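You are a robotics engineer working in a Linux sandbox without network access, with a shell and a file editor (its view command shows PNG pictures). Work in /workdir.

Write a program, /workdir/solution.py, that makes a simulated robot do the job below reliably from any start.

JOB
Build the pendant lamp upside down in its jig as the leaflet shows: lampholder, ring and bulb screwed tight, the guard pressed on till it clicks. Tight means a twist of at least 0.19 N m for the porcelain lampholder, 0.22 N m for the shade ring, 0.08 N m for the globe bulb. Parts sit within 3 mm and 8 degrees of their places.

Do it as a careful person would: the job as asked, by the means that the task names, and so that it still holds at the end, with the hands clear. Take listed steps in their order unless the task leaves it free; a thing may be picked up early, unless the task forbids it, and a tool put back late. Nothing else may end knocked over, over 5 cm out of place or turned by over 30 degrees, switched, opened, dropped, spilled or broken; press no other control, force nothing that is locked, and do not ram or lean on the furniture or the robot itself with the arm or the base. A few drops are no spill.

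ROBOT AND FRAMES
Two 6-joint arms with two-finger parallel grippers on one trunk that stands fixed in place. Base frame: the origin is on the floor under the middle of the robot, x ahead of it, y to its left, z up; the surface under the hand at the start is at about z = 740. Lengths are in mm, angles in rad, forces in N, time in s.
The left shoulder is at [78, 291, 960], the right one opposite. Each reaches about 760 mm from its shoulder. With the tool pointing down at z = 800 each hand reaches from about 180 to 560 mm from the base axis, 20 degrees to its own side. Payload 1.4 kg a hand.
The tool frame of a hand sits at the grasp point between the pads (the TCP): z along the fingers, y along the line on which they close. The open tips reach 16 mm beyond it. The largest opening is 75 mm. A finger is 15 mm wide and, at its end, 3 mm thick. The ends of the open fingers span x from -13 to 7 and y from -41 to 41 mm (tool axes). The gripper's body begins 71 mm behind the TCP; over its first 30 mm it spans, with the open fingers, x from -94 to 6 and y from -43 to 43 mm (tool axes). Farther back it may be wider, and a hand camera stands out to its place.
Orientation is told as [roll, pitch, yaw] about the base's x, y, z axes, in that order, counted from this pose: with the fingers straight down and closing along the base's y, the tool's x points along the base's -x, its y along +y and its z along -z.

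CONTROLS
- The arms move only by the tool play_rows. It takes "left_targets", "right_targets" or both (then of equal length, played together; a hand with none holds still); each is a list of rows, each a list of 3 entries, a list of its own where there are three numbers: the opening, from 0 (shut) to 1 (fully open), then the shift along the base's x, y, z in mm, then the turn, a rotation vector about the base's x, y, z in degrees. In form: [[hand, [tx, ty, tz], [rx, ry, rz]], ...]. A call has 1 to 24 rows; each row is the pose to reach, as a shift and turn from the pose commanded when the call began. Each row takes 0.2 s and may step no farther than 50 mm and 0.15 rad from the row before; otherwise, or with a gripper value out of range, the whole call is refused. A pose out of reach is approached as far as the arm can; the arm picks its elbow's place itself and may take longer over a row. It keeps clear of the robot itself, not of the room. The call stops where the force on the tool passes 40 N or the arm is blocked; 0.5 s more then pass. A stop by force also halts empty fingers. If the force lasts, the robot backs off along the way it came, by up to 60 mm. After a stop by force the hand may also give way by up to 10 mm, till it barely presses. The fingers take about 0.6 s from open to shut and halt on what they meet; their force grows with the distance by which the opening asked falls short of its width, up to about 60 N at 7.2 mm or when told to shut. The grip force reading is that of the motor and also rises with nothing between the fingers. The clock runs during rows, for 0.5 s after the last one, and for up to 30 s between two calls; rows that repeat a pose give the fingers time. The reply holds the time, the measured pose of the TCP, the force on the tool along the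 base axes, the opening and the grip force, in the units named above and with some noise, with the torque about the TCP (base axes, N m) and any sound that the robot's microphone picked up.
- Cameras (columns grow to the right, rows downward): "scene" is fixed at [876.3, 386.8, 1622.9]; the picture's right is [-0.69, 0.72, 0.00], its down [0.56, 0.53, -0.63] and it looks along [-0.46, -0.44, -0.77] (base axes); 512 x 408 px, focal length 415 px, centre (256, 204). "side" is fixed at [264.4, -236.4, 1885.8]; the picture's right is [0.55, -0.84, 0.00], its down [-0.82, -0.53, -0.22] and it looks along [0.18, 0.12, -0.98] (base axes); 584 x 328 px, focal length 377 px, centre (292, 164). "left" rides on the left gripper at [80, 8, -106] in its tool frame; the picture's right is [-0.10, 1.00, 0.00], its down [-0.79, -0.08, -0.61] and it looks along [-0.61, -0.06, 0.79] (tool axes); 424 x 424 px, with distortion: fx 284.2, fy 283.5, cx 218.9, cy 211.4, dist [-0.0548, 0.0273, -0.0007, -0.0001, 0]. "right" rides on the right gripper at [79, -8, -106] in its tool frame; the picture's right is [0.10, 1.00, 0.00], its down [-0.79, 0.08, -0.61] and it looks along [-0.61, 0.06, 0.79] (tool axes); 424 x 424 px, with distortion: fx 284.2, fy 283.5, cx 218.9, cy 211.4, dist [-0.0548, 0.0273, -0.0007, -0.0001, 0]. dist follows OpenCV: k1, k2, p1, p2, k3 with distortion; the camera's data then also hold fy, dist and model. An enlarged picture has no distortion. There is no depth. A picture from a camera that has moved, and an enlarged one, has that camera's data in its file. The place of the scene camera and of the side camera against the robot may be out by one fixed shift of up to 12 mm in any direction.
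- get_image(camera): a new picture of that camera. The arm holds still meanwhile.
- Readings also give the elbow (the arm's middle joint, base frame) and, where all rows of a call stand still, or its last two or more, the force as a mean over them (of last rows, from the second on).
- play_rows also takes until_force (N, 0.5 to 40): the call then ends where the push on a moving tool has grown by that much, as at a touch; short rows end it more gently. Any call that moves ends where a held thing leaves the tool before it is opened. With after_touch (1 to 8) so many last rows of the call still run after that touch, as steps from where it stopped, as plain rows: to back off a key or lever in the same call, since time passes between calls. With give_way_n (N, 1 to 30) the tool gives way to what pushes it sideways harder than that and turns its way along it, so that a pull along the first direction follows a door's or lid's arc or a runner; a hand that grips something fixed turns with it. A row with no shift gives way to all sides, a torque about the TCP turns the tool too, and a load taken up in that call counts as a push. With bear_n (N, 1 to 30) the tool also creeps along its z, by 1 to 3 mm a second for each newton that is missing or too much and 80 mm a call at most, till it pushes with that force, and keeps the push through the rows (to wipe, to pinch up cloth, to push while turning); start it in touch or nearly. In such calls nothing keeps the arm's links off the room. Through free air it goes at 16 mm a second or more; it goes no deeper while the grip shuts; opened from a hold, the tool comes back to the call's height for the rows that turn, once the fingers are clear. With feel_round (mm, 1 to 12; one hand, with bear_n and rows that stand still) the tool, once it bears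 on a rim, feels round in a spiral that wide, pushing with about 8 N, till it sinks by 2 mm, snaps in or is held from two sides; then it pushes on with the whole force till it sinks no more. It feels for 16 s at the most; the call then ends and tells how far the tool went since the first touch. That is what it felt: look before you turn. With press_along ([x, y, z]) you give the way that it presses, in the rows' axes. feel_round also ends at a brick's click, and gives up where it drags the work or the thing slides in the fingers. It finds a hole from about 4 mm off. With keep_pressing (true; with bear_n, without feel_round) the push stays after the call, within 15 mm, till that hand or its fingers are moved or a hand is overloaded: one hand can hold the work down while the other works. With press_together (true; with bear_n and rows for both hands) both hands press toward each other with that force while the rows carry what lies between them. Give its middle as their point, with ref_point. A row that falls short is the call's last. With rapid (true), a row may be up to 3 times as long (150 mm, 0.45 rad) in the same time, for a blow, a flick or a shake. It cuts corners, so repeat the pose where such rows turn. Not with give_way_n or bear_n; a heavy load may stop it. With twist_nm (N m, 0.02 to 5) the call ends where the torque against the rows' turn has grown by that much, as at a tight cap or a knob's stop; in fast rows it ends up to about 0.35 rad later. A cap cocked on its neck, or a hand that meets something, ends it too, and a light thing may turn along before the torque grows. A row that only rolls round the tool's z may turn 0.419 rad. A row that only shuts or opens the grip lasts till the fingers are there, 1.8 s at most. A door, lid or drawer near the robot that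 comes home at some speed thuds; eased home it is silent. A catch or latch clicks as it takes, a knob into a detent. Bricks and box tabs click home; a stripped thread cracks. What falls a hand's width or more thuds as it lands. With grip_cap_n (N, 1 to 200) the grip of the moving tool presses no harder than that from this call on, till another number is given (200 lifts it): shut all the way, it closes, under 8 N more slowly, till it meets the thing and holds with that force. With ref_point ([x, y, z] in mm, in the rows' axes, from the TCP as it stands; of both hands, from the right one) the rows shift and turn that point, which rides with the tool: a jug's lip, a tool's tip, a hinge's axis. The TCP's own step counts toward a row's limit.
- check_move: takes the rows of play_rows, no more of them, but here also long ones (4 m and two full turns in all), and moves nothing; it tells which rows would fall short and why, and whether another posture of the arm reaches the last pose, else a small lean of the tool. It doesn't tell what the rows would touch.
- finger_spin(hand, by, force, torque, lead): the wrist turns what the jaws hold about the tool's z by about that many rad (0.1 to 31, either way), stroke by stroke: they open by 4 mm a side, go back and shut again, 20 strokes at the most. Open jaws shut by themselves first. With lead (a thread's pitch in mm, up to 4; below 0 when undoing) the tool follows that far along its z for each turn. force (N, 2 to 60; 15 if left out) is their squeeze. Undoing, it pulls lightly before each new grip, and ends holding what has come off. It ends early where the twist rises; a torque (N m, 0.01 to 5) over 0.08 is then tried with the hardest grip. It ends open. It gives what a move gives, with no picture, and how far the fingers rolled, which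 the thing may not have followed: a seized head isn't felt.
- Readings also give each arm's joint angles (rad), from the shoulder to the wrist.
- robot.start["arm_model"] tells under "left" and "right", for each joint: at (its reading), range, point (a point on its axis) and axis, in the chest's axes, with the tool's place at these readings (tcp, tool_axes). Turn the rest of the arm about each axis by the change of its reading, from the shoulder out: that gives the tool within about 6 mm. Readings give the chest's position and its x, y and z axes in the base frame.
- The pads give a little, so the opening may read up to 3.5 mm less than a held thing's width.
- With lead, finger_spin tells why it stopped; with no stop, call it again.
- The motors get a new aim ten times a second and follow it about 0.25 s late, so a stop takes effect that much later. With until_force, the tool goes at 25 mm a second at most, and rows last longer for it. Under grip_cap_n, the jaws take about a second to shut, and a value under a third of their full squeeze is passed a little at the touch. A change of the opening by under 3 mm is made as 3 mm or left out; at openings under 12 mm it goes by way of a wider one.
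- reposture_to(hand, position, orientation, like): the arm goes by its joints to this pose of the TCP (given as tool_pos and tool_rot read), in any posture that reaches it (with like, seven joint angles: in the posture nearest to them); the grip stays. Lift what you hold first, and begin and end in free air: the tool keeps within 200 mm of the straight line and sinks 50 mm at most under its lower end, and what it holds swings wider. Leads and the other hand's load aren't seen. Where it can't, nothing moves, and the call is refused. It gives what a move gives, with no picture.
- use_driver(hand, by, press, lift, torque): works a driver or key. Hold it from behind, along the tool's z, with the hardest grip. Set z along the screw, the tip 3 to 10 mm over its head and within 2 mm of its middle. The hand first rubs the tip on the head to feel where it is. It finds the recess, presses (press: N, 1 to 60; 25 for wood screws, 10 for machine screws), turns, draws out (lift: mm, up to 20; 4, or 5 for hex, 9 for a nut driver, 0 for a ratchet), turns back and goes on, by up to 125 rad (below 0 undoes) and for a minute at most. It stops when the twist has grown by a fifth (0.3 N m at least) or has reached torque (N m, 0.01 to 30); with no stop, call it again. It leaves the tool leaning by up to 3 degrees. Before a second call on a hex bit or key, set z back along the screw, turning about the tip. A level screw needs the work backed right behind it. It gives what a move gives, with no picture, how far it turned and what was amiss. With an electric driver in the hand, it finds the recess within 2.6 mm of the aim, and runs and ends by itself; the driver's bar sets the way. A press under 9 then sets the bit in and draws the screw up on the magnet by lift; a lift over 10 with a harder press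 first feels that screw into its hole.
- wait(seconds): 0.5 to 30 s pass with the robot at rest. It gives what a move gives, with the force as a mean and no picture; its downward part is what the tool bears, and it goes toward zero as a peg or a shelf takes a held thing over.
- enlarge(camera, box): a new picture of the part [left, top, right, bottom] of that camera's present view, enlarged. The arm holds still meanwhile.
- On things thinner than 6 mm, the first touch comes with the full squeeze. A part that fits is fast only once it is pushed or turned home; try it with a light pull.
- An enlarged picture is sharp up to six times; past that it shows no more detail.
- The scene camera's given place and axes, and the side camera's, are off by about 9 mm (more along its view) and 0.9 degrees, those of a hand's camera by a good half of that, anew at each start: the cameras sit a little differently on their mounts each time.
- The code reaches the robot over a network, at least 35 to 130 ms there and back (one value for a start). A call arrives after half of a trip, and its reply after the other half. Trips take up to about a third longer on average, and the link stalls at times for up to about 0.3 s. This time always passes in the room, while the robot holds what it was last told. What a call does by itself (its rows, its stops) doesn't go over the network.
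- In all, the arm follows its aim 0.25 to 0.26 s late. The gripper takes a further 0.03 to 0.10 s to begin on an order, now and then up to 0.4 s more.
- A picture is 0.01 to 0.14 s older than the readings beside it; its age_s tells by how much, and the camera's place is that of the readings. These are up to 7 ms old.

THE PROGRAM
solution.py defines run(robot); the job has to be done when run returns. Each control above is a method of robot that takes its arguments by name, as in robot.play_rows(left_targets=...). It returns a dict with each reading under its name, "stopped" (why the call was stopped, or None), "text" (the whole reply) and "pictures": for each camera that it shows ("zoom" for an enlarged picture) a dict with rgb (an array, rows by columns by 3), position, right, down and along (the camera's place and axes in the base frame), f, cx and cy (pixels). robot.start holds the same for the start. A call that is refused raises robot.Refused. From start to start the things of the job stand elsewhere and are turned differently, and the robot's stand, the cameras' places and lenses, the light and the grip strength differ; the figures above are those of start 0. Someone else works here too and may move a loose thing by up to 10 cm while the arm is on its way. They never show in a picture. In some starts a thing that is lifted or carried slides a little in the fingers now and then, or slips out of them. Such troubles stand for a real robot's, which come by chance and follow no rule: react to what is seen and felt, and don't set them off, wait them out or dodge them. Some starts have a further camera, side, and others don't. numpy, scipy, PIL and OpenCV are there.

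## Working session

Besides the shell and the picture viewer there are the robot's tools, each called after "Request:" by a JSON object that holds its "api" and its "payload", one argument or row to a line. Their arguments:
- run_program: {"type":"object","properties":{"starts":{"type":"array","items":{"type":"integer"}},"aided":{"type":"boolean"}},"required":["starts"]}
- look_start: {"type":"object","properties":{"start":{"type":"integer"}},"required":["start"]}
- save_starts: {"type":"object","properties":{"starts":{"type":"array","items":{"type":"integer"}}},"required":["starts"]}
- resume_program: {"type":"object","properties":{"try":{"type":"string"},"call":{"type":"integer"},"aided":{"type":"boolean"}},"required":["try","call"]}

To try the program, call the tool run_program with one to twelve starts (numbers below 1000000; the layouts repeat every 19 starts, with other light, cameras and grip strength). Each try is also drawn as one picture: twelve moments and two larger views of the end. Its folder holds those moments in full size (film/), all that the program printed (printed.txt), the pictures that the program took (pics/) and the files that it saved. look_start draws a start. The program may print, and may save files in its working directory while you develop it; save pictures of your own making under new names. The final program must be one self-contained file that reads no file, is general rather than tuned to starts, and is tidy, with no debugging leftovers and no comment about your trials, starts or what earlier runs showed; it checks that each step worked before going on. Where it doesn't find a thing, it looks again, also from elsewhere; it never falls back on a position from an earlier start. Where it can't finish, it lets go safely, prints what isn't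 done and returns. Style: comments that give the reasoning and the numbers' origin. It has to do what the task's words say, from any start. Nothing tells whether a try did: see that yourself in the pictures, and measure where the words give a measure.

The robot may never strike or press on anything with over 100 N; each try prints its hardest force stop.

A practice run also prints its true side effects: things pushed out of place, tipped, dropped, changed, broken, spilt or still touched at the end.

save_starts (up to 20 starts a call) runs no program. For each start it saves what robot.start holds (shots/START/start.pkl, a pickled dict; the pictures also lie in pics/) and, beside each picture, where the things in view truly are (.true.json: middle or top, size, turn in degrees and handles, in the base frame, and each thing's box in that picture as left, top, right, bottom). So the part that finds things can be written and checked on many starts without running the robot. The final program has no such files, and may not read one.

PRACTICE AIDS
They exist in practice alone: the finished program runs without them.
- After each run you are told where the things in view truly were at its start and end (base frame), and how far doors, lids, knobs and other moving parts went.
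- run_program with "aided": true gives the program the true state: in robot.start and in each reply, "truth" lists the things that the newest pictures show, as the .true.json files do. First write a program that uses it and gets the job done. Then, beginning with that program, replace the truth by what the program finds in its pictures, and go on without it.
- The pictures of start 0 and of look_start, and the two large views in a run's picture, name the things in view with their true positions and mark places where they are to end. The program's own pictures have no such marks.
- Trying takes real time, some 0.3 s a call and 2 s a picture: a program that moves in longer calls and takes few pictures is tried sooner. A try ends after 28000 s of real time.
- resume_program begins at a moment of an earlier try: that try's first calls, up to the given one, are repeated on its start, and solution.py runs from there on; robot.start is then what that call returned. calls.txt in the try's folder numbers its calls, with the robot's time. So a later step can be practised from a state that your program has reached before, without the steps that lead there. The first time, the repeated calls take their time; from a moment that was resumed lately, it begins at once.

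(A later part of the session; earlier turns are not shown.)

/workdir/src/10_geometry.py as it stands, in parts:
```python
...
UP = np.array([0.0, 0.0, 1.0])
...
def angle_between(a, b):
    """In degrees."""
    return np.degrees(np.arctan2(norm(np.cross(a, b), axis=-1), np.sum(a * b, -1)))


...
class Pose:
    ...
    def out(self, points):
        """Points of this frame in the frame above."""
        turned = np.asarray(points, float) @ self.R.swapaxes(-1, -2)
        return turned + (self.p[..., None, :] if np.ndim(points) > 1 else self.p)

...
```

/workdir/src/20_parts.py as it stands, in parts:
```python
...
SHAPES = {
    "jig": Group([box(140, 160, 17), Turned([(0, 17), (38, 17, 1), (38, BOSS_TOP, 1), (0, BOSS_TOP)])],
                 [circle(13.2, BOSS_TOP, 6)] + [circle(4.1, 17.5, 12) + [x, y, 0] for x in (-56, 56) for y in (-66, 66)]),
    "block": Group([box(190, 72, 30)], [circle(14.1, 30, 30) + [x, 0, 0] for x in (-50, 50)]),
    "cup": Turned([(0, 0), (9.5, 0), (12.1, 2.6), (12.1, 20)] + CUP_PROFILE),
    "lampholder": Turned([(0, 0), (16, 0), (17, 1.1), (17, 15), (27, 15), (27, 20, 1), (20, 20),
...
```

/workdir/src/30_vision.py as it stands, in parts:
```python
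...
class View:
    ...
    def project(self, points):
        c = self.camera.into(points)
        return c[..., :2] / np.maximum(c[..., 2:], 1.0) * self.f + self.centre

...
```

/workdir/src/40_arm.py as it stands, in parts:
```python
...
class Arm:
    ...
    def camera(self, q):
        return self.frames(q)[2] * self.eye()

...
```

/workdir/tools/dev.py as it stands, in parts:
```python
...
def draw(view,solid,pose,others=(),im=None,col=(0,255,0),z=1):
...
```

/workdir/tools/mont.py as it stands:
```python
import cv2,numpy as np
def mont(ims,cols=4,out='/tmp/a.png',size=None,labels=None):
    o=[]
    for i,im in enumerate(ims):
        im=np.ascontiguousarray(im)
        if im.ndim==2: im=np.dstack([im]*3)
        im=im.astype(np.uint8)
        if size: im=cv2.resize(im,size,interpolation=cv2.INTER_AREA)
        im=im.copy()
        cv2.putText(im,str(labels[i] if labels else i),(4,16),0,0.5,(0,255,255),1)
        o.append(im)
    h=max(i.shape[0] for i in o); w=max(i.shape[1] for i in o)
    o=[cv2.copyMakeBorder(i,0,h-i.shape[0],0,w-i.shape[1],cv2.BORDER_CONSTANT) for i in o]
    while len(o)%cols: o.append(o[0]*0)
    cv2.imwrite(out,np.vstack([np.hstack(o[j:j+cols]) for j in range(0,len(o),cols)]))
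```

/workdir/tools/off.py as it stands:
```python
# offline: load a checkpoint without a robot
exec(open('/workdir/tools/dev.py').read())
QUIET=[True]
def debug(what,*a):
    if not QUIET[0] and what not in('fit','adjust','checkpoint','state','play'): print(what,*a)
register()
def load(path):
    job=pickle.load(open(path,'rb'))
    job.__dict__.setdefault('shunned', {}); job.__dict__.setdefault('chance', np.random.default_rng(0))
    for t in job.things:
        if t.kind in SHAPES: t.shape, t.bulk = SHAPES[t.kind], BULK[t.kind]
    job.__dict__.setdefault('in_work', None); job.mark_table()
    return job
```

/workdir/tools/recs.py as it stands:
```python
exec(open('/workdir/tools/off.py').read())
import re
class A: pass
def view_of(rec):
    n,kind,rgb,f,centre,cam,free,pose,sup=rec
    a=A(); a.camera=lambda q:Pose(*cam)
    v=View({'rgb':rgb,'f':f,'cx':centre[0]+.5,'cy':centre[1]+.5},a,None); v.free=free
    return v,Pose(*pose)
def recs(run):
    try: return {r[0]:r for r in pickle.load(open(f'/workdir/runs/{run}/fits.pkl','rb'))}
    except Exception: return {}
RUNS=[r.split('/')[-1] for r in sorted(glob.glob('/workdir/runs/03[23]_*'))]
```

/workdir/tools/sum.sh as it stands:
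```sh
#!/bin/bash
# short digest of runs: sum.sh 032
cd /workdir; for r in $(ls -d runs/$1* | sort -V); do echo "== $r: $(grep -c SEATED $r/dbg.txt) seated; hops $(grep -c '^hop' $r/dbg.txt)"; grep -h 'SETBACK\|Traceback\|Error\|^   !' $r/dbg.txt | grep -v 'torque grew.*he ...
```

Request:
{"api": "run_program", "payload": {
  "starts": [0,1,2,5,6,7]
}}

```text
start 0: the program ran to its end; ended at 1320 s after 561 calls; force stops 0; side effects: none; picture: runs/034_start0/film.png
truly, at the start (base frame, mm): socket cup middle [639.0, -94.0, 770.0], turned 78.0 degrees; shade gasket middle [409.0, -232.0, 744.0], turned 119.0 degrees; dome shade middle [618.0, 181.0, 777.0], turned 174.0 degrees; shade gasket middle [363.0, -524.0, 744.0], turned -69.0 degrees; porcelain lampholder middle [445.0, 287.0, 769.0], turned 33.0 degrees; shade ring middle [354.0, -641.0, 747.0], turned -98.0 degrees; globe bulb middle [464.0, -32.0, 759.0], turned 37.0 degrees; wire guard middle [533.0, -555.0, 771.0], turned -175.0 degrees; parts block middle [355.0, 30.0, 755.0], turned -90.0 degrees
truly, at the end (base frame, mm): socket cup middle [510.0, -220.0, 792.0], turned 27.0 degrees; shade gasket middle [510.0, -221.0, 831.0], turned -165.0 degrees; dome shade middle [510.0, -221.0, 873.0], turned 152.0 degrees; shade gasket middle [510.0, -220.0, 842.0], turned -79.0 degrees; porcelain lampholder middle [510.0, -220.0, 835.0], turned -69.0 degrees; shade ring middle [510.0, -220.0, 853.0], turned -108.0 degrees; globe bulb middle [510.0, -220.0, 883.0], turned 150.0 degrees; wire guard middle [510.0, -221.0, 934.0], turned -171.0 degrees; oak floor sample middle [350.0, 820.0, 748.0], turned -98.0 degrees
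Setback: the guard has slipped out of the fingers.
The lamp is built.

start 1: the program ran to its end; ended at 1343 s after 570 calls; force stops 0; side effects: none; picture: runs/034_start1/film.png
truly, at the start (base frame, mm): socket cup middle [365.0, -221.0, 766.0], turned 130.0 degrees; shade gasket middle [512.0, -408.0, 744.0], turned -77.0 degrees; dome shade middle [602.0, 58.0, 777.0], turned 12.0 degrees; shade gasket middle [441.0, -219.0, 744.0], turned 62.0 degrees; porcelain lampholder middle [417.0, 157.0, 769.0], turned 41.0 degrees; shade ring middle [394.0, -568.0, 747.0], turned -100.0 degrees; globe bulb middle [526.0, -162.0, 759.0], turned 136.0 degrees; wire guard middle [580.0, -587.0, 771.0], turned -170.0 degrees; parts block middle [405.0, -20.0, 755.0], turned -90.0 degrees
truly, at the end (base frame, mm): socket cup middle [560.0, -270.0, 792.0], turned 27.0 degrees; shade gasket middle [560.0, -271.0, 842.0], turned -81.0 degrees; dome shade middle [560.0, -271.0, 873.0], turned -65.0 degrees; shade gasket middle [560.0, -270.0, 831.0], turned 59.0 degrees; porcelain lampholder middle [560.0, -270.0, 835.0], turned -82.0 degrees; shade ring middle [560.0, -270.0, 853.0], turned -105.0 degrees; globe bulb middle [560.0, -270.0, 883.0], turned -163.0 degrees; wire guard middle [560.0, -271.0, 934.0], turned -119.0 degrees
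Setback: the bulb isn't in the fingers as it should be.
The lamp is built.

start 2: the program ran to its end; ended at 1447 s after 620 calls; force stops 0; side effects: none; picture: runs/034_start2/film.png
truly, at the start (base frame, mm): socket cup middle [653.0, -22.0, 767.0], turned -48.0 degrees; shade gasket middle [311.0, -275.0, 744.0], turned -132.0 degrees; dome shade middle [632.0, -273.0, 777.0], turned 164.0 degrees; shade gasket middle [213.0, -396.0, 744.0], turned -102.0 degrees; porcelain lampholder middle [681.0, 33.0, 769.0], turned -160.0 degrees; shade ring middle [60.0, -581.0, 747.0], turned -145.0 degrees; globe bulb middle [395.0, -309.0, 759.0], turned 50.0 degrees; wire guard middle [272.0, -645.0, 771.0], turned -127.0 degrees; parts block middle [500.0, -110.0, 755.0], turned -133.0 degrees
truly, at the end (base frame, mm): socket cup middle [453.0, -410.0, 792.0], turned 160.0 degrees; shade gasket middle [452.0, -411.0, 831.0], turned -127.0 degrees; dome shade middle [453.0, -409.0, 873.0], turned -128.0 degrees; shade gasket middle [452.0, -410.0, 842.0], turned -153.0 degrees; porcelain lampholder middle [453.0, -410.0, 835.0], turned 114.0 degrees; shade ring middle [453.0, -410.0, 853.0], turned -126.0 degrees; globe bulb middle [453.0, -410.0, 883.0], turned 162.0 degrees; wire guard middle [453.0, -409.0, 934.0], turned -127.0 degrees
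Setback: the cup has slipped out of the fingers.
Setback: the gasket has slipped out of the fingers.
Setback: the ring has slipped out of the fingers.
The lamp is built.

start 5: the program ran to its end; ended at 1346 s after 557 calls; force stops 0; side effects: none; picture: runs/034_start5/film.png
truly, at the start (base frame, mm): socket cup middle [590.0, -250.0, 770.0], turned 7.0 degrees; shade gasket middle [373.0, -439.0, 744.0], turned 101.0 degrees; dome shade middle [759.0, -89.0, 777.0], turned 21.0 degrees; shade gasket middle [223.0, -389.0, 744.0], turned -168.0 degrees; porcelain lampholder middle [645.0, 88.0, 769.0], turned 18.0 degrees; shade ring middle [305.0, -331.0, 747.0], turned -55.0 degrees; globe bulb middle [399.0, -155.0, 759.0], turned 74.0 degrees; wire guard middle [268.0, -628.0, 771.0], turned -126.0 degrees; parts block middle [520.0, -53.0, 755.0], turned -135.0 degrees
truly, at the end (base frame, mm): socket cup middle [453.0, -340.0, 792.0], turned -19.0 degrees; shade gasket middle [452.0, -340.0, 831.0], turned 81.0 degrees; dome shade middle [452.0, -339.0, 873.0], turned 70.0 degrees; shade gasket middle [452.0, -340.0, 842.0], turned 143.0 degrees; porcelain lampholder middle [453.0, -340.0, 835.0], turned -29.0 degrees; shade ring middle [453.0, -340.0, 853.0], turned 29.0 degrees; globe bulb middle [453.0, -340.0, 883.0], turned 28.0 degrees; wire guard middle [452.0, -339.0, 934.0], turned -125.0 degrees
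Setback: the bulb isn't where it was.
The lamp is built.

start 6: the program ran to its end; ended at 1414 s after 588 calls; force stops 0; side effects: none; picture: runs/034_start6/film.png
truly, at the start (base frame, mm): socket cup middle [392.0, -250.0, 770.0], turned -166.0 degrees; shade gasket middle [487.0, -326.0, 744.0], turned 122.0 degrees; dome shade middle [606.0, 247.0, 777.0], turned -175.0 degrees; shade gasket middle [377.0, -365.0, 744.0], turned -93.0 degrees; porcelain lampholder middle [531.0, 53.0, 769.0], turned 131.0 degrees; shade ring middle [578.0, -340.0, 747.0], turned -108.0 degrees; globe bulb middle [471.0, -88.0, 760.0], turned 53.0 degrees; wire guard middle [629.0, -542.0, 771.0], turned 162.0 degrees; parts block middle [405.0, 80.0, 755.0], turned -90.0 degrees
truly, at the end (base frame, mm): socket cup middle [560.0, -170.0, 792.0], turned -88.0 degrees; shade gasket middle [560.0, -171.0, 831.0], turned 118.0 degrees; dome shade middle [561.0, -170.0, 873.0], turned 165.0 degrees; shade gasket middle [561.0, -171.0, 842.0], turned -159.0 degrees; porcelain lampholder middle [560.0, -170.0, 835.0], turned 116.0 degrees; shade ring middle [560.0, -170.0, 853.0], turned -107.0 degrees; globe bulb middle [560.0, -170.0, 883.0], turned 124.0 degrees; wire guard middle [561.0, -170.0, 934.0], turned 169.0 degrees
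Setback: the cup isn't where it was.
The lamp is built.

start 7: the program ran to its end; ended at 1343 s after 554 calls; force stops 0; side effects: none; picture: runs/034_start7/film.png
truly, at the start (base frame, mm): socket cup middle [494.0, -301.0, 770.0], turned 46.0 degrees; shade gasket middle [356.0, -171.0, 744.0], turned 31.0 degrees; dome shade middle [713.0, -199.0, 777.0], turned 22.0 degrees; shade gasket middle [266.0, -307.0, 744.0], turned 6.0 degrees; porcelain lampholder middle [627.0, -17.0, 769.0], turned -26.0 degrees; shade ring middle [61.0, -494.0, 747.0], turned -97.0 degrees; globe bulb middle [537.0, -441.0, 759.0], turned -82.0 degrees; wire guard middle [250.0, -594.0, 771.0], turned -155.0 degrees; parts block middle [484.0, -88.0, 755.0], turned -135.0 degrees
truly, at the end (base frame, mm): socket cup middle [417.0, -375.0, 792.0], turned 41.0 degrees; shade gasket middle [418.0, -375.0, 842.0], turned 27.0 degrees; dome shade middle [416.0, -375.0, 873.0], turned 99.0 degrees; shade gasket middle [418.0, -374.0, 831.0], turned -38.0 degrees; porcelain lampholder middle [417.0, -375.0, 835.0], turned -79.0 degrees; shade ring middle [417.0, -375.0, 853.0], turned 75.0 degrees; globe bulb middle [417.0, -375.0, 883.0], turned 117.0 degrees; wire guard middle [416.0, -375.0, 934.0], turned -153.0 degrees
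The lamp is built.
```

```bash
cd /workdir; cp -r src src_v2; tools/sum.sh 034 170 10; for r in runs/034*; do echo == $r; grep -h '^hexagon\|^lowered\|^on lamp\|^DROP' $r/dbg.txt | cut -c1-130 | tr '\n' ';' | sed 's/on lamp //g; s/True//g; s/  */ /g; s/np.float64//g'; echo; done | cut -c1-1700
```

```text
== runs/034_start0: 8 seated; hops 11
      1    ! right stopped: stopped in row 6 (right hand): the held thing left the tool; the commanded pose is now the measured one | heard: None F [ 2.2 -2.5  0.5] M [-0. -0. -0
      1 SETBACK the guard has slipped out of the fingers
== runs/034_start1: 8 seated; hops 10
      1 SETBACK the bulb isn't in the fingers as it should be
== runs/034_start2: 8 seated; hops 14
      1    ! right stopped: stopped in row 7 (right hand): the held thing left the tool; the commanded pose is now the measured one | heard: None F [2.1 1.2 0.5] M [-0.  0. -0.] 
      1 SETBACK the cup has slipped out of the fingers
      1    ! right stopped: stopped in row 6 (right hand): the held thing left the tool; the commanded pose is now the measured one | heard: None F [0.4 0.5 0.1] M [-0. -0. -0.] 
      1 SETBACK the gasket has slipped out of the fingers
      1    ! right stopped: stopped in row 6 (right hand): the held thing left the tool; the commanded pose is now the measured one | heard: None F [ 0.  -2.3 -0.3] M [0.  0.  0.
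      1 SETBACK the ring has slipped out of the fingers
== runs/034_start5: 8 seated; hops 11
      1 SETBACK the bulb isn't where it was
== runs/034_start6: 8 seated; hops 12
      1 SETBACK the cup isn't where it was
== runs/034_start7: 8 seated; hops 10
== runs/034_start0
hexagon [((0.58), 59), ((0.24), 16), ((0.39), 23), ((0.81), 46), ((0.82), 47), (;lowered [-0.8 0.3 0.2] [ 0.6 0.1 57.3];cup [-0.2 2.3 -0.2] [-0.1 0.2 57.3];lowered [0. 1.3 1.9] [ 0. -0. 57.3];lampholder [0. 1.9 4.5] [-0.4 0.1 57.3];lampholder [ 1. -0.6 1.5] [-0.1 -0.4 57.3];lowered [ 0.1 -0.8 -0.2] [ 0.2 0.3 57.3];gasket [0.8 1.3 1.2] [-0.9 -0.2 57.3];lowered [0.3 1. 0.1] [-0.3 0.2 57.3];shade [ 0.9 -0.9 0. ] [ 0.1 -0.4 57.3];lowered [-0.2 -0.2 -0.1] [-0.3 0. 57.3];gasket [0.5 0.8 0.4] [-0.6 0. 57.3];lowered [ 0.2 0.1 -0.3] [-0.3 -0.1 57.3];ring [1.8 1.8 6.4] [ 0.4 0.1 57.3];ring [ 2. 1.4 -1.6] [ 0.1 0.5 57.3];lowered [ 5.3 -0.6 12.9] [-0.9 0.2 57.3];lowered [ 0.7 0.6 -0.1] [ 0.1 -0.1 57.3];bulb [1.6 1.4 7.7] [ 0.2 -0.4 57.3];bulb [ 0.7 -3.4 0.2] [ 1.1 4.5 57.1];DROP guard [ 528.2 -557. 805.7];lowered [-0.5 1.7 -0.4] [-0. -0.4 57.3];guard [ 1. 0.6 -0.5] [ 0. 0.2 57.3];
== runs/034_start1
hexagon [(0, 20), (0, 30), (0, 41), (0, 54), (0, 3), (0, 9)];lowered [-0.4 -1.4 13.6] [-0.1 0.2 57.3];hexagon [(0, 10), (0, 20), (0, 38), (0, 41), (0, 53), (0, 2)];lowered [-0.2 -0.3 13.5] [-0.4 0.4 57.3];hexagon [(0, 10), (0, 20), (0, 35), (0, 40), (0, 50), (0, 1)];lowered [-0.2 -1. -0.4] [ 0.1 -0. 57.3];cup [0.1 1.1 0.8] [-0. 0.1 57.3];lowered [ 3.8 -0.2 4.5] [-0.8 0.4 57.3];lampholder [0.8 2.2 8.3] [-9.9 3.6 56.3];lampholder [ 0.7 -1.1 1.7] [-0.2 -0.5 57.3];lowered [ 0.1 -0.1 -1.2] [-0.1 -0.1 57.3];gasket [-0.4 2.4 1.5] [-1.1 0.4 57.3];lowered [-0.2 -0.6 0.4] [ 0.1 0.3 57.3];shade [ 0.3 0.3 -0.5] [-0.3 0.2 57.3];lowered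 [0.5 0.5 0.9] [-0.2 -0.2 57.3];gasket [-0.2 1.2 0.5] [-0.8 -0.2 57.3];lowered [ 0.7 -0.4 0. ] [-0.2 -0.1 57.3];ring [1.3 1.5 6.6] [ 0.5 0.2 57.3];ring [ 1.7 0.5 -0.9] [ 0.3 0.5 57.3];lowered [2.3 0.2 0.3] [-0.8 0.1 57.3];bulb [1.6 2.6 7.4] [ 0.6 -0.7 57.3];bulb [2.7 2.7 1.3] [-2.6 -4.7 57. ];lowered [-0.6 -0.7 -0.2] [ 0.5 0.1 57.3];guard [-0.2 0.7 -0.3] [ 0.2 0.4 57.3];
== runs/034_start2
DROP cup [ 421.1 -248.4 805.2];hexagon [((0.83), 53), ((0.83), 53), ((0.83), 53), ((0.85), 53), ((0.57), 36), (;lowered [-0.3 -1.5 0.8] [-0.3 0.2 57.3];cup [ 2.5 2.5 -0.3] [-0.1 0.1 57.3];lowered [-0.5 1. 1.3] [ 0.9 -0.7 57.3];lampholder [2.8 0.4 3.7] [-0.3 -0.1 57.3];lampholder [ 0.6 -0.9 2.2] [-0.5 -0.3 57.3];DROP gasket [ 307.9 -275.6 777.7];lowered [ 0.7 0.1 -0. ] [-0.1 0.1 57.3];gasket [ 0.2 0.9 26.6] [ -6. -14.2 55.2];gasket [ 1.2 -1.5 0.6] [-0.4 0.1 57.3];lowered [-0.4 -2. 1.5] [-0.1 1. 57.3];shade [ 1.6 1.8 -0.8] [-0. -0.2 57.3];lowered [-0.1 -0.6 1.2] [ 0.3 -0.1 57.3];gasket [-0. -0.1 1.7] [-0.4 0.1 57.3];DROP ring [ 207.4 -601.8 825.2];lowered [ 1.3 -0. 0.3] [-0.4 0. 57.3];ring [ 2. -0.4 6.7] [ 0.7 0. 57.3];ring [ 1.5 0.5 -0.6] [ 0.7 0.3 57.3];lowered [1.8 0.1 1.5] [ 0.6 -0.5 57.3];bulb [2.6 0.4 7.5] [-0.2 0.1 57.3];bulb [1.5 0.4 0.6] [-0. -0.1 57.3];lowered [ 0.5 -0.8 -0.2] [ 0.2 0.1 57.3];guard [-0.6 1. -0. ] [ 0.3 -0. 57.3];
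== runs/034_start5
hexagon [((0.25), 44), ((0.2), 55), ((0.38), 6), ((0.91), 21), ((0.96), 23), (np;lowered [ 0.1 -0.1 0.8] [ 0.2 0.1 57.3];cup [ 0.5 0.4 -0.1] [-0. 0.1 57.3];lowered [1.4 1.1 0.6] [-0.3 0. 57.3];lampholder [1.4 1. 4.1] [-0.3 -0.2 57.3];lampholder [ 0.4 -1.3 0.9] [-0.3 -0.5 57.3];lowered [-0.1 -0.7 0.2] [ 0.3 0.3 57.3];gasket [-0.3 -1.2 1.4] [ 0.8 3. 57.2];lowered [-1.7 -0.2 0.6] [ 0.1 -0. 57.3];shade [ 0.3 0.4 -0.7] [ 0.6 -0.7 57.3];lowered [ 0.1 0.2 -0.4] [-0. 0. 57.3];gasket [-0.1 -1.2 0.6] [-0.6 -0.5 57.3];lowered [ 0.9 -0.1 0.4] [-0.7 -0.2 57.3];ring [ 1.5 -0.1 6.4] [ 1. 0.2 57.3];ring [ 1.3 -0.1 -1.8] [ 0.5 0.1 57.3];lowered [1.9 0.6 0.2] [-1.7 0.3 57.3];bulb [2. 0.3 6.8] [ 0.1 -0. 57.3];bulb [1.5 0.5 0. ] [-0.6 -1.3 57.3];lowered [-0.4 -0.3 1.3] [ 0.1 0. 57.3];guard [-0.5 -0.5 -1.1] [ 0.4 -0.1 57.3];
== runs/034_start6
hexagon [((0.84), 38), ((0.86), 40), ((0.91), 40), ((0.91), 41), ((0.96), 41), (;lowered [-1.1 0.6 0.1] [-0.1 0. 57.3];cup [-1.1 2.4 0.5] [-0.1 -0. 57.3];lowered [0.7 0.4 0.3] [-0.1 0.6 57.3];lampholder [-0.4 2. 5. ] [-0.3 0.3 57.3];lampholder [ 1.3 -0.9 -0. ] [-0.4 -0.4 57.3];lowered [-0.2 -0.1 1.7] [ 0.1 0. 57.3];gasket [-0.6 0.4 0.6] [-0.3 -0. 57.3];lowered [0.6 0.8 1.1] [-0. -0.2 57.3];shade [ 1.1 3. -0.4] [ 0.5 -0.5 57.3];lowered [0.6 0.6 1.3] [ 0.1 -0.2 57.3];gasket [0.5 1.4 0. ] [-0.5 -0.1 57.3];lowered [1.3 0.8 1.4] [-0.8 -0.4 57.3];ring [1.2 1.6 6.8] [ 0.2 0. 57.3];ring [ 1.9 -0.1 -1.4] [ 0.5 0.4 57.3];lowered [1.3 0.1 0.7] [-0.2 0. 57.3];bulb [1.2 2.2 7.2] [ 1.2 -1.4 57.3];bulb [ 2. 1.4 -0.5] [-0.2 -1.9 57.3];lowered [2.1 1.2 1.7] [-0.2 -0.1 57.3];guard [ 1.5 2. -0.3] [-0. 0.1 57.3];
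== runs/034_start7
hexagon [((0.4), 47), ((0.9), 60), ((0.94), 2), ((0.73), 7), ((0.37), 25), (np.f;lowered [ 0.2 0.4 -0.2] [ 0.2 -0.2 57.3];cup [ 0.7 -0.7 0.3] [ 0. 0.1 57.3];lowered [0.2 0.4 0.4] [ 0.2 -0.6 57.3];lampholder [0.9 0.3 4.9] [-0.7 0.2 57.3];lampholder [ 0.8 -1.6 1.3] [-0.4 -0.2 57.3];lowered [ 0.4 -0.5 0.4] [-0.1 -0.3 57.3];gasket [ 1.6 -1. 1. ] [-0.7 1.4 57.3];lowered [ 0.3 -0.9 2. ] [-0.4 0.7 57.3];shade [ 1.7 -0.1 -2.3] [ 0. -0.4 57.3];lowered [-1.2 0.3 -0.6] [ 0.2 0.2 57.3];gasket [ 1.6 -1.2 17.6] [-12.6 4.2 55.7];gasket [ 2.2 -0.8 0.1] [ 0.2 -0.6 57.3];lowered [0.5 1.6 0.2] [-0. -0. 57.3];ring [ 1.8 -0.1 5.4] [ 0.9 0.7 57.3];ring [ 2.3 -1. -1.9] [ 0.7 0.5 57.3];lowered [ 1.4 -0.1 0.1] [ 0.6 -0.3 57.3];bulb [2.8 0.2 7.3] [-0.3 0.2 57.3];bulb [-0.4 -2.8 -0.9] [ 3.3 2.5 57.1];lowered [-0.6 0.2 -0.1] [ 0.3 0. 57.3];guard [ 1.2 -1.6 -1.2] [ 0.2 0. 57.3];
```

```bash
cd /workdir && python3 - <<'EOF'
import json,glob,collections
c=collections.defaultdict(list)
for f in glob.glob('shots/*/pics/*.true.json')+glob.glob('shots/*/*.true.json'):
    d=json.load(open(f)); 
    items=d if isinstance(d,list) else d.get('things',d)
    for t in items:
        if isinstance(t,dict): c[t.get('name')].append((f.split('/')[1],t.get('middle') or t.get('top'),t.get('size')))
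for k,v in c.items(): print(k,len(v),v[0] if len(v)>20 else sorted(set(map(str,v))))
EOF
ls runs/034_start0 | grep -v '^fit[0-9]' | head -40
```

```text
socket cup 76 ('3', None, [54.0, 54.0, 60.0])
shade gasket 152 ('3', None, [56.0, 56.0, 8.0])
dome shade 76 ('3', None, [200.0, 200.0, 75.0])
porcelain lampholder 76 ('3', None, [54.0, 54.0, 58.0])
shade ring 76 ('3', None, [56.0, 56.0, 15.0])
globe bulb 76 ('3', None, [47.0, 47.0, 86.0])
wire guard 76 ('3', None, [211.0, 211.0, 63.0])
parts block 76 ('3', None, [190.0, 72.0, 30.0])
lamp leaflet 4 ["('13', None, [420.0, 193.0, 265.0])"]
calls.txt
dbg.txt
film
film.png
fits.pkl
log.pkl
pics
printed.txt
solution.py
state_0_built.pkl
state_0_on.pkl
state_1_built.pkl
state_1_on.pkl
state_2_built.pkl
state_2_on.pkl
state_3_built.pkl
state_3_on.pkl
state_4_built.pkl
state_4_on.pkl
state_5_built.pkl
state_5_on.pkl
state_6_built.pkl
state_6_on.pkl
state_7_built.pkl
state_7_on.pkl
```

```bash
cd /workdir && grep -n -B6 -A3 '^hexagon' runs/034_start1/dbg.txt | cut -c1-150 | head -14; echo ...; grep -B8 -A8 'SETBACK' runs/034_start1/dbg.txt | cut -c1-170; echo ...; grep -A40 'CHECKPOINT 6_built' runs/034_start0/dbg.txt | cut -c1-150 | grep -v '^fit' | head -30
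```

```text
35-grip cup 52.8 49.5
36-fit#33 right cup 0.95 311 [ 378. -234.  778.] [-44.   15.2  33.4]
37-hold cup [4.5 0.1 1.8] [-0.4 -1.2 57.3]
38-bring 0.9781869601807536
39-fit#34 right cup 0.95 319 [ 559.2 -270.3  821.8] [ 0.5  0.7 57.3]
40-hold cup [-2.  -0.4 -0.2] [ 0.   0.  57.3]
41:hexagon [(0, 20), (0, 30), (0, 41), (0, 54), (0, 3), (0, 9)]
42-fit#35 right jig 0.98 289 [ 554.5 -268.2  740.6] [-0.1  0.  57.3]
43-sight jig [-0.   1.9  0.6]
44-fit#36 right cup 0.96 315 [ 554.9 -269.6  799.3] [-0.   0.1 57.3]
--
52-lowered [-0.4 -1.4 13.6] [-0.1  0.2 57.3]
53-fit#38 right cup 0.97 318 [ 556.6 -267.6  808. ] [-0.2  0.1 57.3]
54-hold cup [ 0.3 -0.   0.1] [-0.1 -0.1 57.3]
...
SEATED ring [ 1.7  0.5 -0.9] [ 0.3  0.5 57.3]
CHECKPOINT 6_built after call 426
hop bulb right 0 115 pick 0.27 cost 3.85 (array([ 379., -282.,  753.]), array([-0.1,  1. ,  0.2]))
fit#91 right bulb 0.89 186 [ 479.2 -164.   751.4] [56.3  4.6  9.4]
fit#92 right bulb 0.77 202 [ 478.8 -164.8  751.4] [56.2  4.7 10. ]
grip bulb 44.8 11.7
fit#93 right bulb 0.66 193 [ 477.6 -163.5  785.6] [56.5  3.6  8.5]
fit#94 right bulb 0.69 176 [ 484.3 -166.9  776.5] [54.6  6.2 16.2]
SETBACK the bulb isn't in the fingers as it should be
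bring 1.0
fit#95 right bulb 0.73 189 [ 507.6 -118.9  785.6] [41.4 38.7  8.6]
hold bulb [0.4 0.4 1.8] [ 1.1 -0.4 57.3]
set down [ 5.1  1.2 -4.3] [-2.7 -0.3  5.5]
fit#96 right bulb 0.79 172 [ 512.8 -115.8  751.4] [40.  39.9  9.5]
hop bulb right 0 90 pick 0.20 cost 4.15 (array([ 436., -246.,  753.]), array([-0.4, -0.9,  0.2]))
fit#97 right bulb 0.8 201 [ 512.8 -115.3  751.9] [40.1 39.8  9.7]
fit#98 right bulb 0.8 203 [ 513.7 -117.2  751.5] [40.3 39.6  9.7]
...
CHECKPOINT 6_built after call 417
hop bulb right 0 -90 pick 0.50 cost 3.74 (array([565., -19., 753.]), array([-0.6,  0.8,  0.2]))
grip bulb 45.9 16.4
hold bulb [-1.1 -1.2  0.9] [-1.1 -1.3 57.3]
bring 0.5611934414370363
hold bulb [-0.7  1.7 -0.5] [-0.1  0.  57.3]
set down [ 1.9  3.5 -2.7] [-4.4 -1.5  5.7]
hop bulb right 0 55 pick 0.27 cost 1.81 None
grip bulb 45.9 11.1
hold bulb [ 0.1 -0.9 -1.5] [-0.1 -0.3 57.3]
bring 0.9954422653841722
hold bulb [ 0.1  0.1 -1. ] [-3.6 -0.3 57.2]
sight lampholder [ 0.2  0.1 -0.1]
hold bulb [-2.6  0.3  1.4] [ 9.1  0.5 56.6]
h23 [-0.9  1.  22. ] t 1059.7 tool [ 495.  -221.5  935.9] part [ 504.2 -221.6  869.9] F [ 2.5  1.2 -1.4] Fm [ 4.4  0.6 -0.4] M [0. 0. 0.] w 45.9 10.6 
h16 [ 1.8 -0.1 17. ] t 1061.8 tool [ 497.4 -220.7  930.8] part [ 506.9 -222.7  864.9] F [-2.1 -0.6 -0.4] Fm [-3.2 -1.8 -0.3] M [0. 0. 0.] w 45.9 10.2 
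h8 [ 3.6  0.1 12.3] t 1064.0 tool [ 498.5 -218.9  926. ] part [ 508.7 -222.5  860.2] F [-1.3 -0.4  4.5] Fm [-1.7 -0.8  3.3] M [-0.1  0.1  0. ] w 45.9 
hold bulb [-1.6  0.3  1.7] [ 0.3  0.3 57.3]
lowered [ 5.3 -0.6 12.9] [-0.9  0.2 57.3]
hold bulb [ 1.1  0.2 -1.3] [-0.4 -0.1 57.3]
bring 0.997178701843503
hold bulb [ 0.2 -0.6 -0.6] [ 2.5 -0.5 57.2]
sight lampholder [-1.2  1.6  0.4]
hold bulb [ 0.2 -0.3  0.6] [-3.8  0.  57.2]
h23 [ 0.7 -0.4 23.7] t 1073.8 tool [ 494.7 -220.4  938.1] part [ 504.5 -221.5  872.1] F [-2.1 -0.1 -0.4] Fm [-3.8 -0.8 -0.4] M [-0.  0.  0.] w 45.9 11
```

```bash
cd /workdir && grep -n 'fit#.*bulb' runs/034_start0/dbg.txt | cut -c1-110 | tail -12; cat tools/fits.py; python3 tools/fits.py 034_start1 34-34,91-95; cp /tmp/a.png /tmp/a1.png
```

```text
276:fit#90 right bulb 0.87 176 [569.4 -13.3 781.6] [-32.8  45.3  12.4]
279:fit#91 right bulb 0.8 180 [ 507.7 -222.7  902.7] [-3.2  0.2 57.2]
283:fit#93 right bulb 0.71 178 [ 504.6 -223.1  878.2] [-0.2  0.2 57.3]
284:fit#94 right bulb 0.72 182 [ 495.9 -223.2  879.2] [ 9.3  0.5 56.5]
289:fit#95 right bulb 0.96 49 [ 510.5 -223.2  860.8] [-0.9  0.2 57.3]
292:fit#96 right bulb 0.77 183 [ 505.8 -223.8  892.9] [-0.3  0.5 57.3]
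295:fit#97 right bulb 0.75 183 [ 501.1 -221.7  900.1] [ 3.  -0.6 57.2]
299:fit#99 right bulb 0.87 142 [ 508.6 -221.6  878.8] [-3.8  0.2 57.2]
305:fit#100 right bulb 0 0
306:fit#101 right bulb 0 0
309:fit#102 right bulb 0.93 142 [ 506.5 -221.3  847.7] [ 0.2 -0.4 57.3]
333:fit#103 right bulb 0.94 144 [ 505.6 -226.1  840.2] [ 1.1  4.5 57.1]
import sys,glob,cv2; sys.path.insert(0,'/workdir/tools')
from mont import mont
d=sorted(glob.glob('/workdir/runs/%s*'%sys.argv[1].split('/')[-1]))[0]; I=[]
for a in sys.argv[2:]:
    I+=list(range(int(a.split('-')[0]),int(a.split('-')[-1])+1))
I=[i for i in I if glob.glob(f'{d}/fit{i:03d}.jpg')]
n=len(I); s=424 if n<=12 else 300
mont([cv2.imread(f'{d}/fit{i:03d}.jpg') for i in I],min(n,4 if n<=12 else 6),size=(s,s),labels=I)
```

```bash
cd /workdir && python3 tools/fits.py 034_start1 34 91-95 && cp /tmp/a.png /tmp/a1.png && python3 tools/fits.py 034_start0 93-94 99 103 100-101 && python3 -c "
import cv2,numpy as np
a,b=cv2.imread('/tmp/a1.png'),cv2.imread('/tmp/a.png'); cv2.imwrite('/tmp/a.png',np.vstack([a,b]))"
```

```text
(no output)
```

View /tmp/a.png

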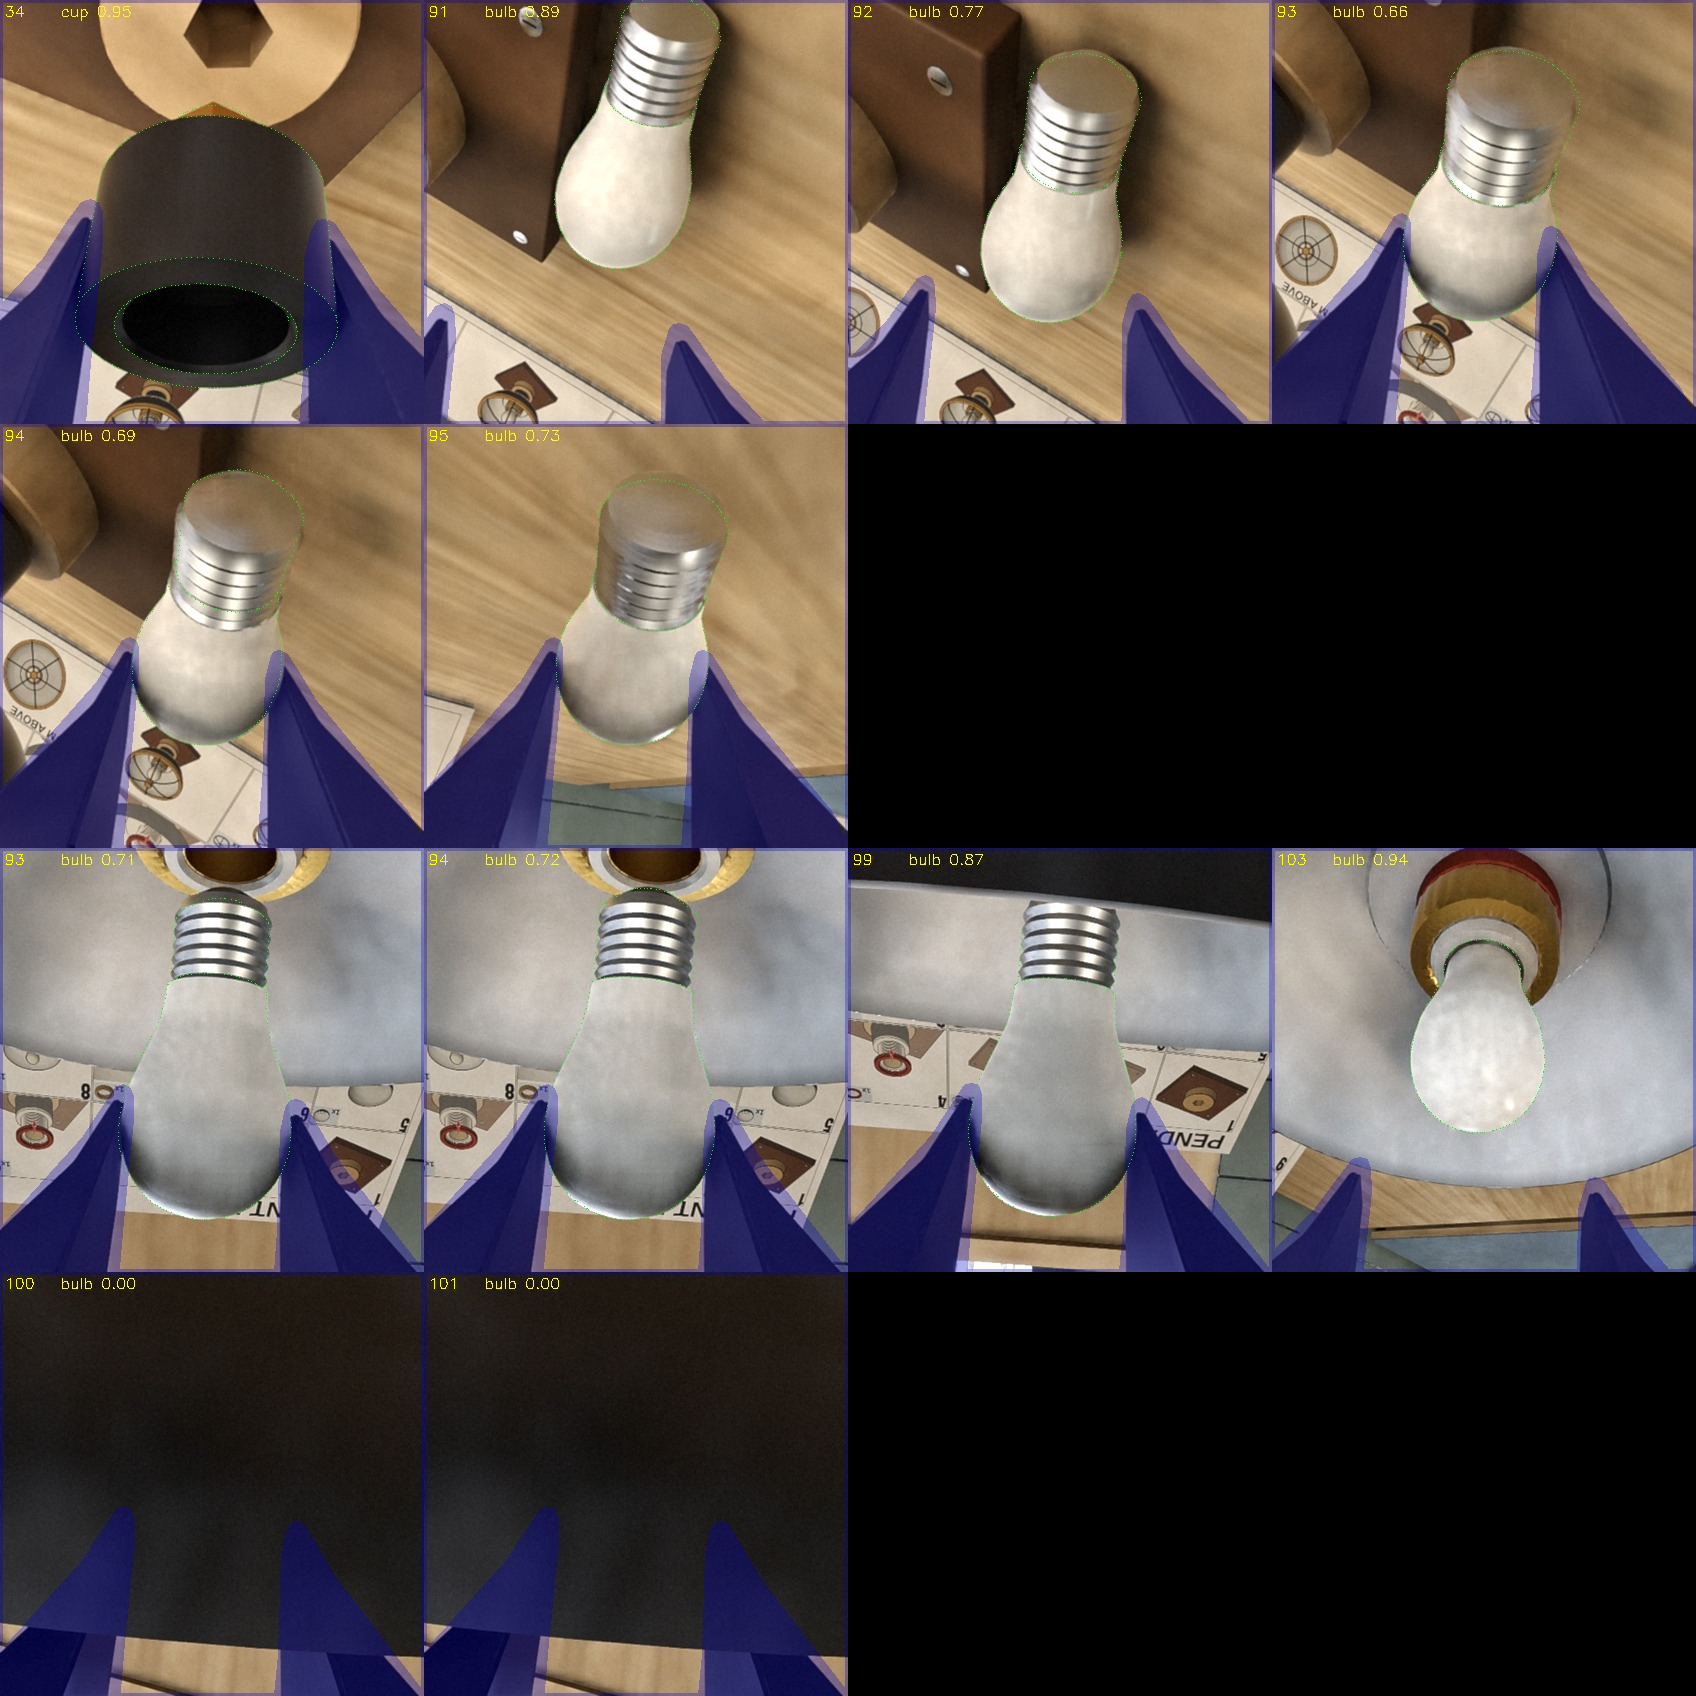

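```bash
cd /workdir && grep -h '^hop cup' runs/034*/dbg.txt | cut -c1-60; python3 - <<'EOF'
import glob,re,collections,numpy as np
np.set_printoptions(precision=1,suppress=True,linewidth=200)
D=collections.defaultdict(list); S=collections.defaultdict(list)
for f in sorted(glob.glob('runs/03[234]_*/dbg.txt')):
    L=open(f).read().split('\n'); first=False
    for i,l in enumerate(L):
        if l.startswith('grip'): first=True
        if l.startswith('hold'):
            v=[float(x) for x in re.findall(r'-?\d+\.?\d*',l)]; k=l.split()[1]
            sup=float(L[i-1].split()[3])
            D[k,first].append(v[:5]); S[k].append(sup); first=False
for k in sorted(D):
    a=np.abs(np.array(D[k])); print(k,len(a),'med',np.median(a,0),'p90',np.percentile(a,90,axis=0),'max',a.max(0))
for k in S: print(k,np.percentile(S[k],[0,10,50,90]).round(2).tolist())
EOF
```

```text
hop cup right 0 40 pick 0.88 cost 1.12 None
hop cup right 0 20 pick 0.15 cost 1.93 None
hop cup right 0 135 pick 0.24 cost 5.18 (array([ 399., -277.
hop cup right 0 90 pick 0.66 cost 2.85 (array([ 308., -346.,
hop cup right 0 115 pick 0.64 cost 2.96 (array([ 271., -330.
hop cup right 0 50 pick 0.85 cost 1.16 None
hop cup right 0 20 pick 1.00 cost 1.00 None
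hop cup right 0 20 pick 1.00 cost 1.00 None
hop cup right 0 30 pick 0.71 cost 1.18 None
hop cup right 0 20 pick 1.00 cost 1.00 None
('bulb', False) 80 med [0.6 0.4 2.2 0.5 0.4] p90 [2.7 1.1 5.2 2.8 1.1] max [ 3.4  2.3 10.9  9.1  2.3]
('bulb', True) 36 med [0.6 0.5 2.5 0.5 0.6] p90 [ 1.9  1.2 10.4  1.4  1.2] max [ 2.8  1.8 11.5  1.8  3. ]
('cup', False) 104 med [1.1 0.4 0.8 0.9 0.3] p90 [3.2 1.  2.1 3.1 1. ] max [5.6 1.4 8.6 5.6 1.4]
('cup', True) 32 med [0.8 0.5 1.1 0.8 0.4] p90 [2.4 1.1 2.1 1.5 0.8] max [5.6 1.3 9.4 4.6 1.2]
('gasket', False) 133 med [ 1.3 23.3 12.4  1.3 23.4] p90 [ 6.1 25.1 13.6  5.7 25. ] max [ 8.6 25.6 14.5  7.7 25.6]
('gasket', True) 50 med [ 2.5 23.6 12.2  2.8 24.1] p90 [ 6.1 25.  13.4  3.6 24.9] max [ 7.5 25.6 13.8  4.8 25.3]
('guard', False) 42 med [0.8 0.4 7.3 0.7 0.3] p90 [2.  0.9 8.8 2.1 0.9] max [2.5 6.2 9.4 2.7 2. ]
('guard', True) 14 med [1.2 0.6 7.3 0.4 0.2] p90 [2.3 0.8 9.2 1.6 0.7] max [ 2.7  2.  10.6  2.3  1.3]
('lampholder', False) 76 med [0.6 0.5 3.2 0.6 0.4] p90 [2.4 1.3 9.8 2.4 1.3] max [ 5.9  1.5 12.9  5.9  1.6]
('lampholder', True) 25 med [1.1 0.5 3.2 0.6 0.3] p90 [3.  1.3 5.5 1.4 0.8] max [ 5.3  1.6 12.2  3.9  1.7]
('ring', False) 54 med [1.6 0.3 9.3 1.6 0.3] p90 [ 2.5  1.2 10.5  2.5  1.2] max [ 3.3  1.7 11.   2.9  1.7]
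('ring', True) 20 med [1.2 0.6 9.2 0.9 0.2] p90 [ 2.3  1.2 10.2  2.1  0.7] max [ 2.9  1.3 11.2  2.3  1.9]
('shade', False) 64 med [ 1.1 97.2  3.8  0.9 97. ] p90 [ 4.9 98.3  9.3  4.8 98.5] max [ 6.7 99.3 12.2  6.6 98.9]
('shade', True) 26 med [ 2.2 97.   3.5  0.8 97.6] p90 [ 4.2 98.4  8.3  2.2 98.6] max [ 6.6 98.9  9.9  2.8 99.4]
cup [0.84, 0.9, 0.95, 0.98]
lampholder [0.75, 0.78, 0.87, 0.94]
gasket [0.92, 0.97, 0.99, 1.0]
bulb [0.72, 0.75, 0.86, 0.96]
shade [0.78, 0.83, 0.89, 0.94]
ring [0.96, 0.97, 0.99, 1.0]
guard [0.8, 0.86, 0.9, 0.92]
```

```bash
cd /workdir && cat > /tmp/b1.py <<'EOF'
exec(open('/workdir/tools/recs.py').read())
R=recs('034_start0'); ims=[]
for n in (91,93,94,96):
    v,p=view_of(R[n]); im=draw(v,SHAPES['bulb'],p,z=3)
    c=(v.project(p.out(UP*14))*3).astype(int); c=np.clip(c,240,1272-240)
    ims.append(im[c[1]-240:c[1]+240,c[0]-200:c[0]+200]); print(n,angle_between(p.axis,v.camera.p-p.p),norm(v.camera.p-p.p))
cv2.imwrite('/tmp/a.png',np.hstack(ims))
EOF
python3 /tmp/b1.py
```

```text
91 62.80725607820437 152.76373486265175
93 62.53897642460775 153.06392163921063
94 70.85660595989168 144.88795838348668
96 70.79234122789666 145.49382411165067
```

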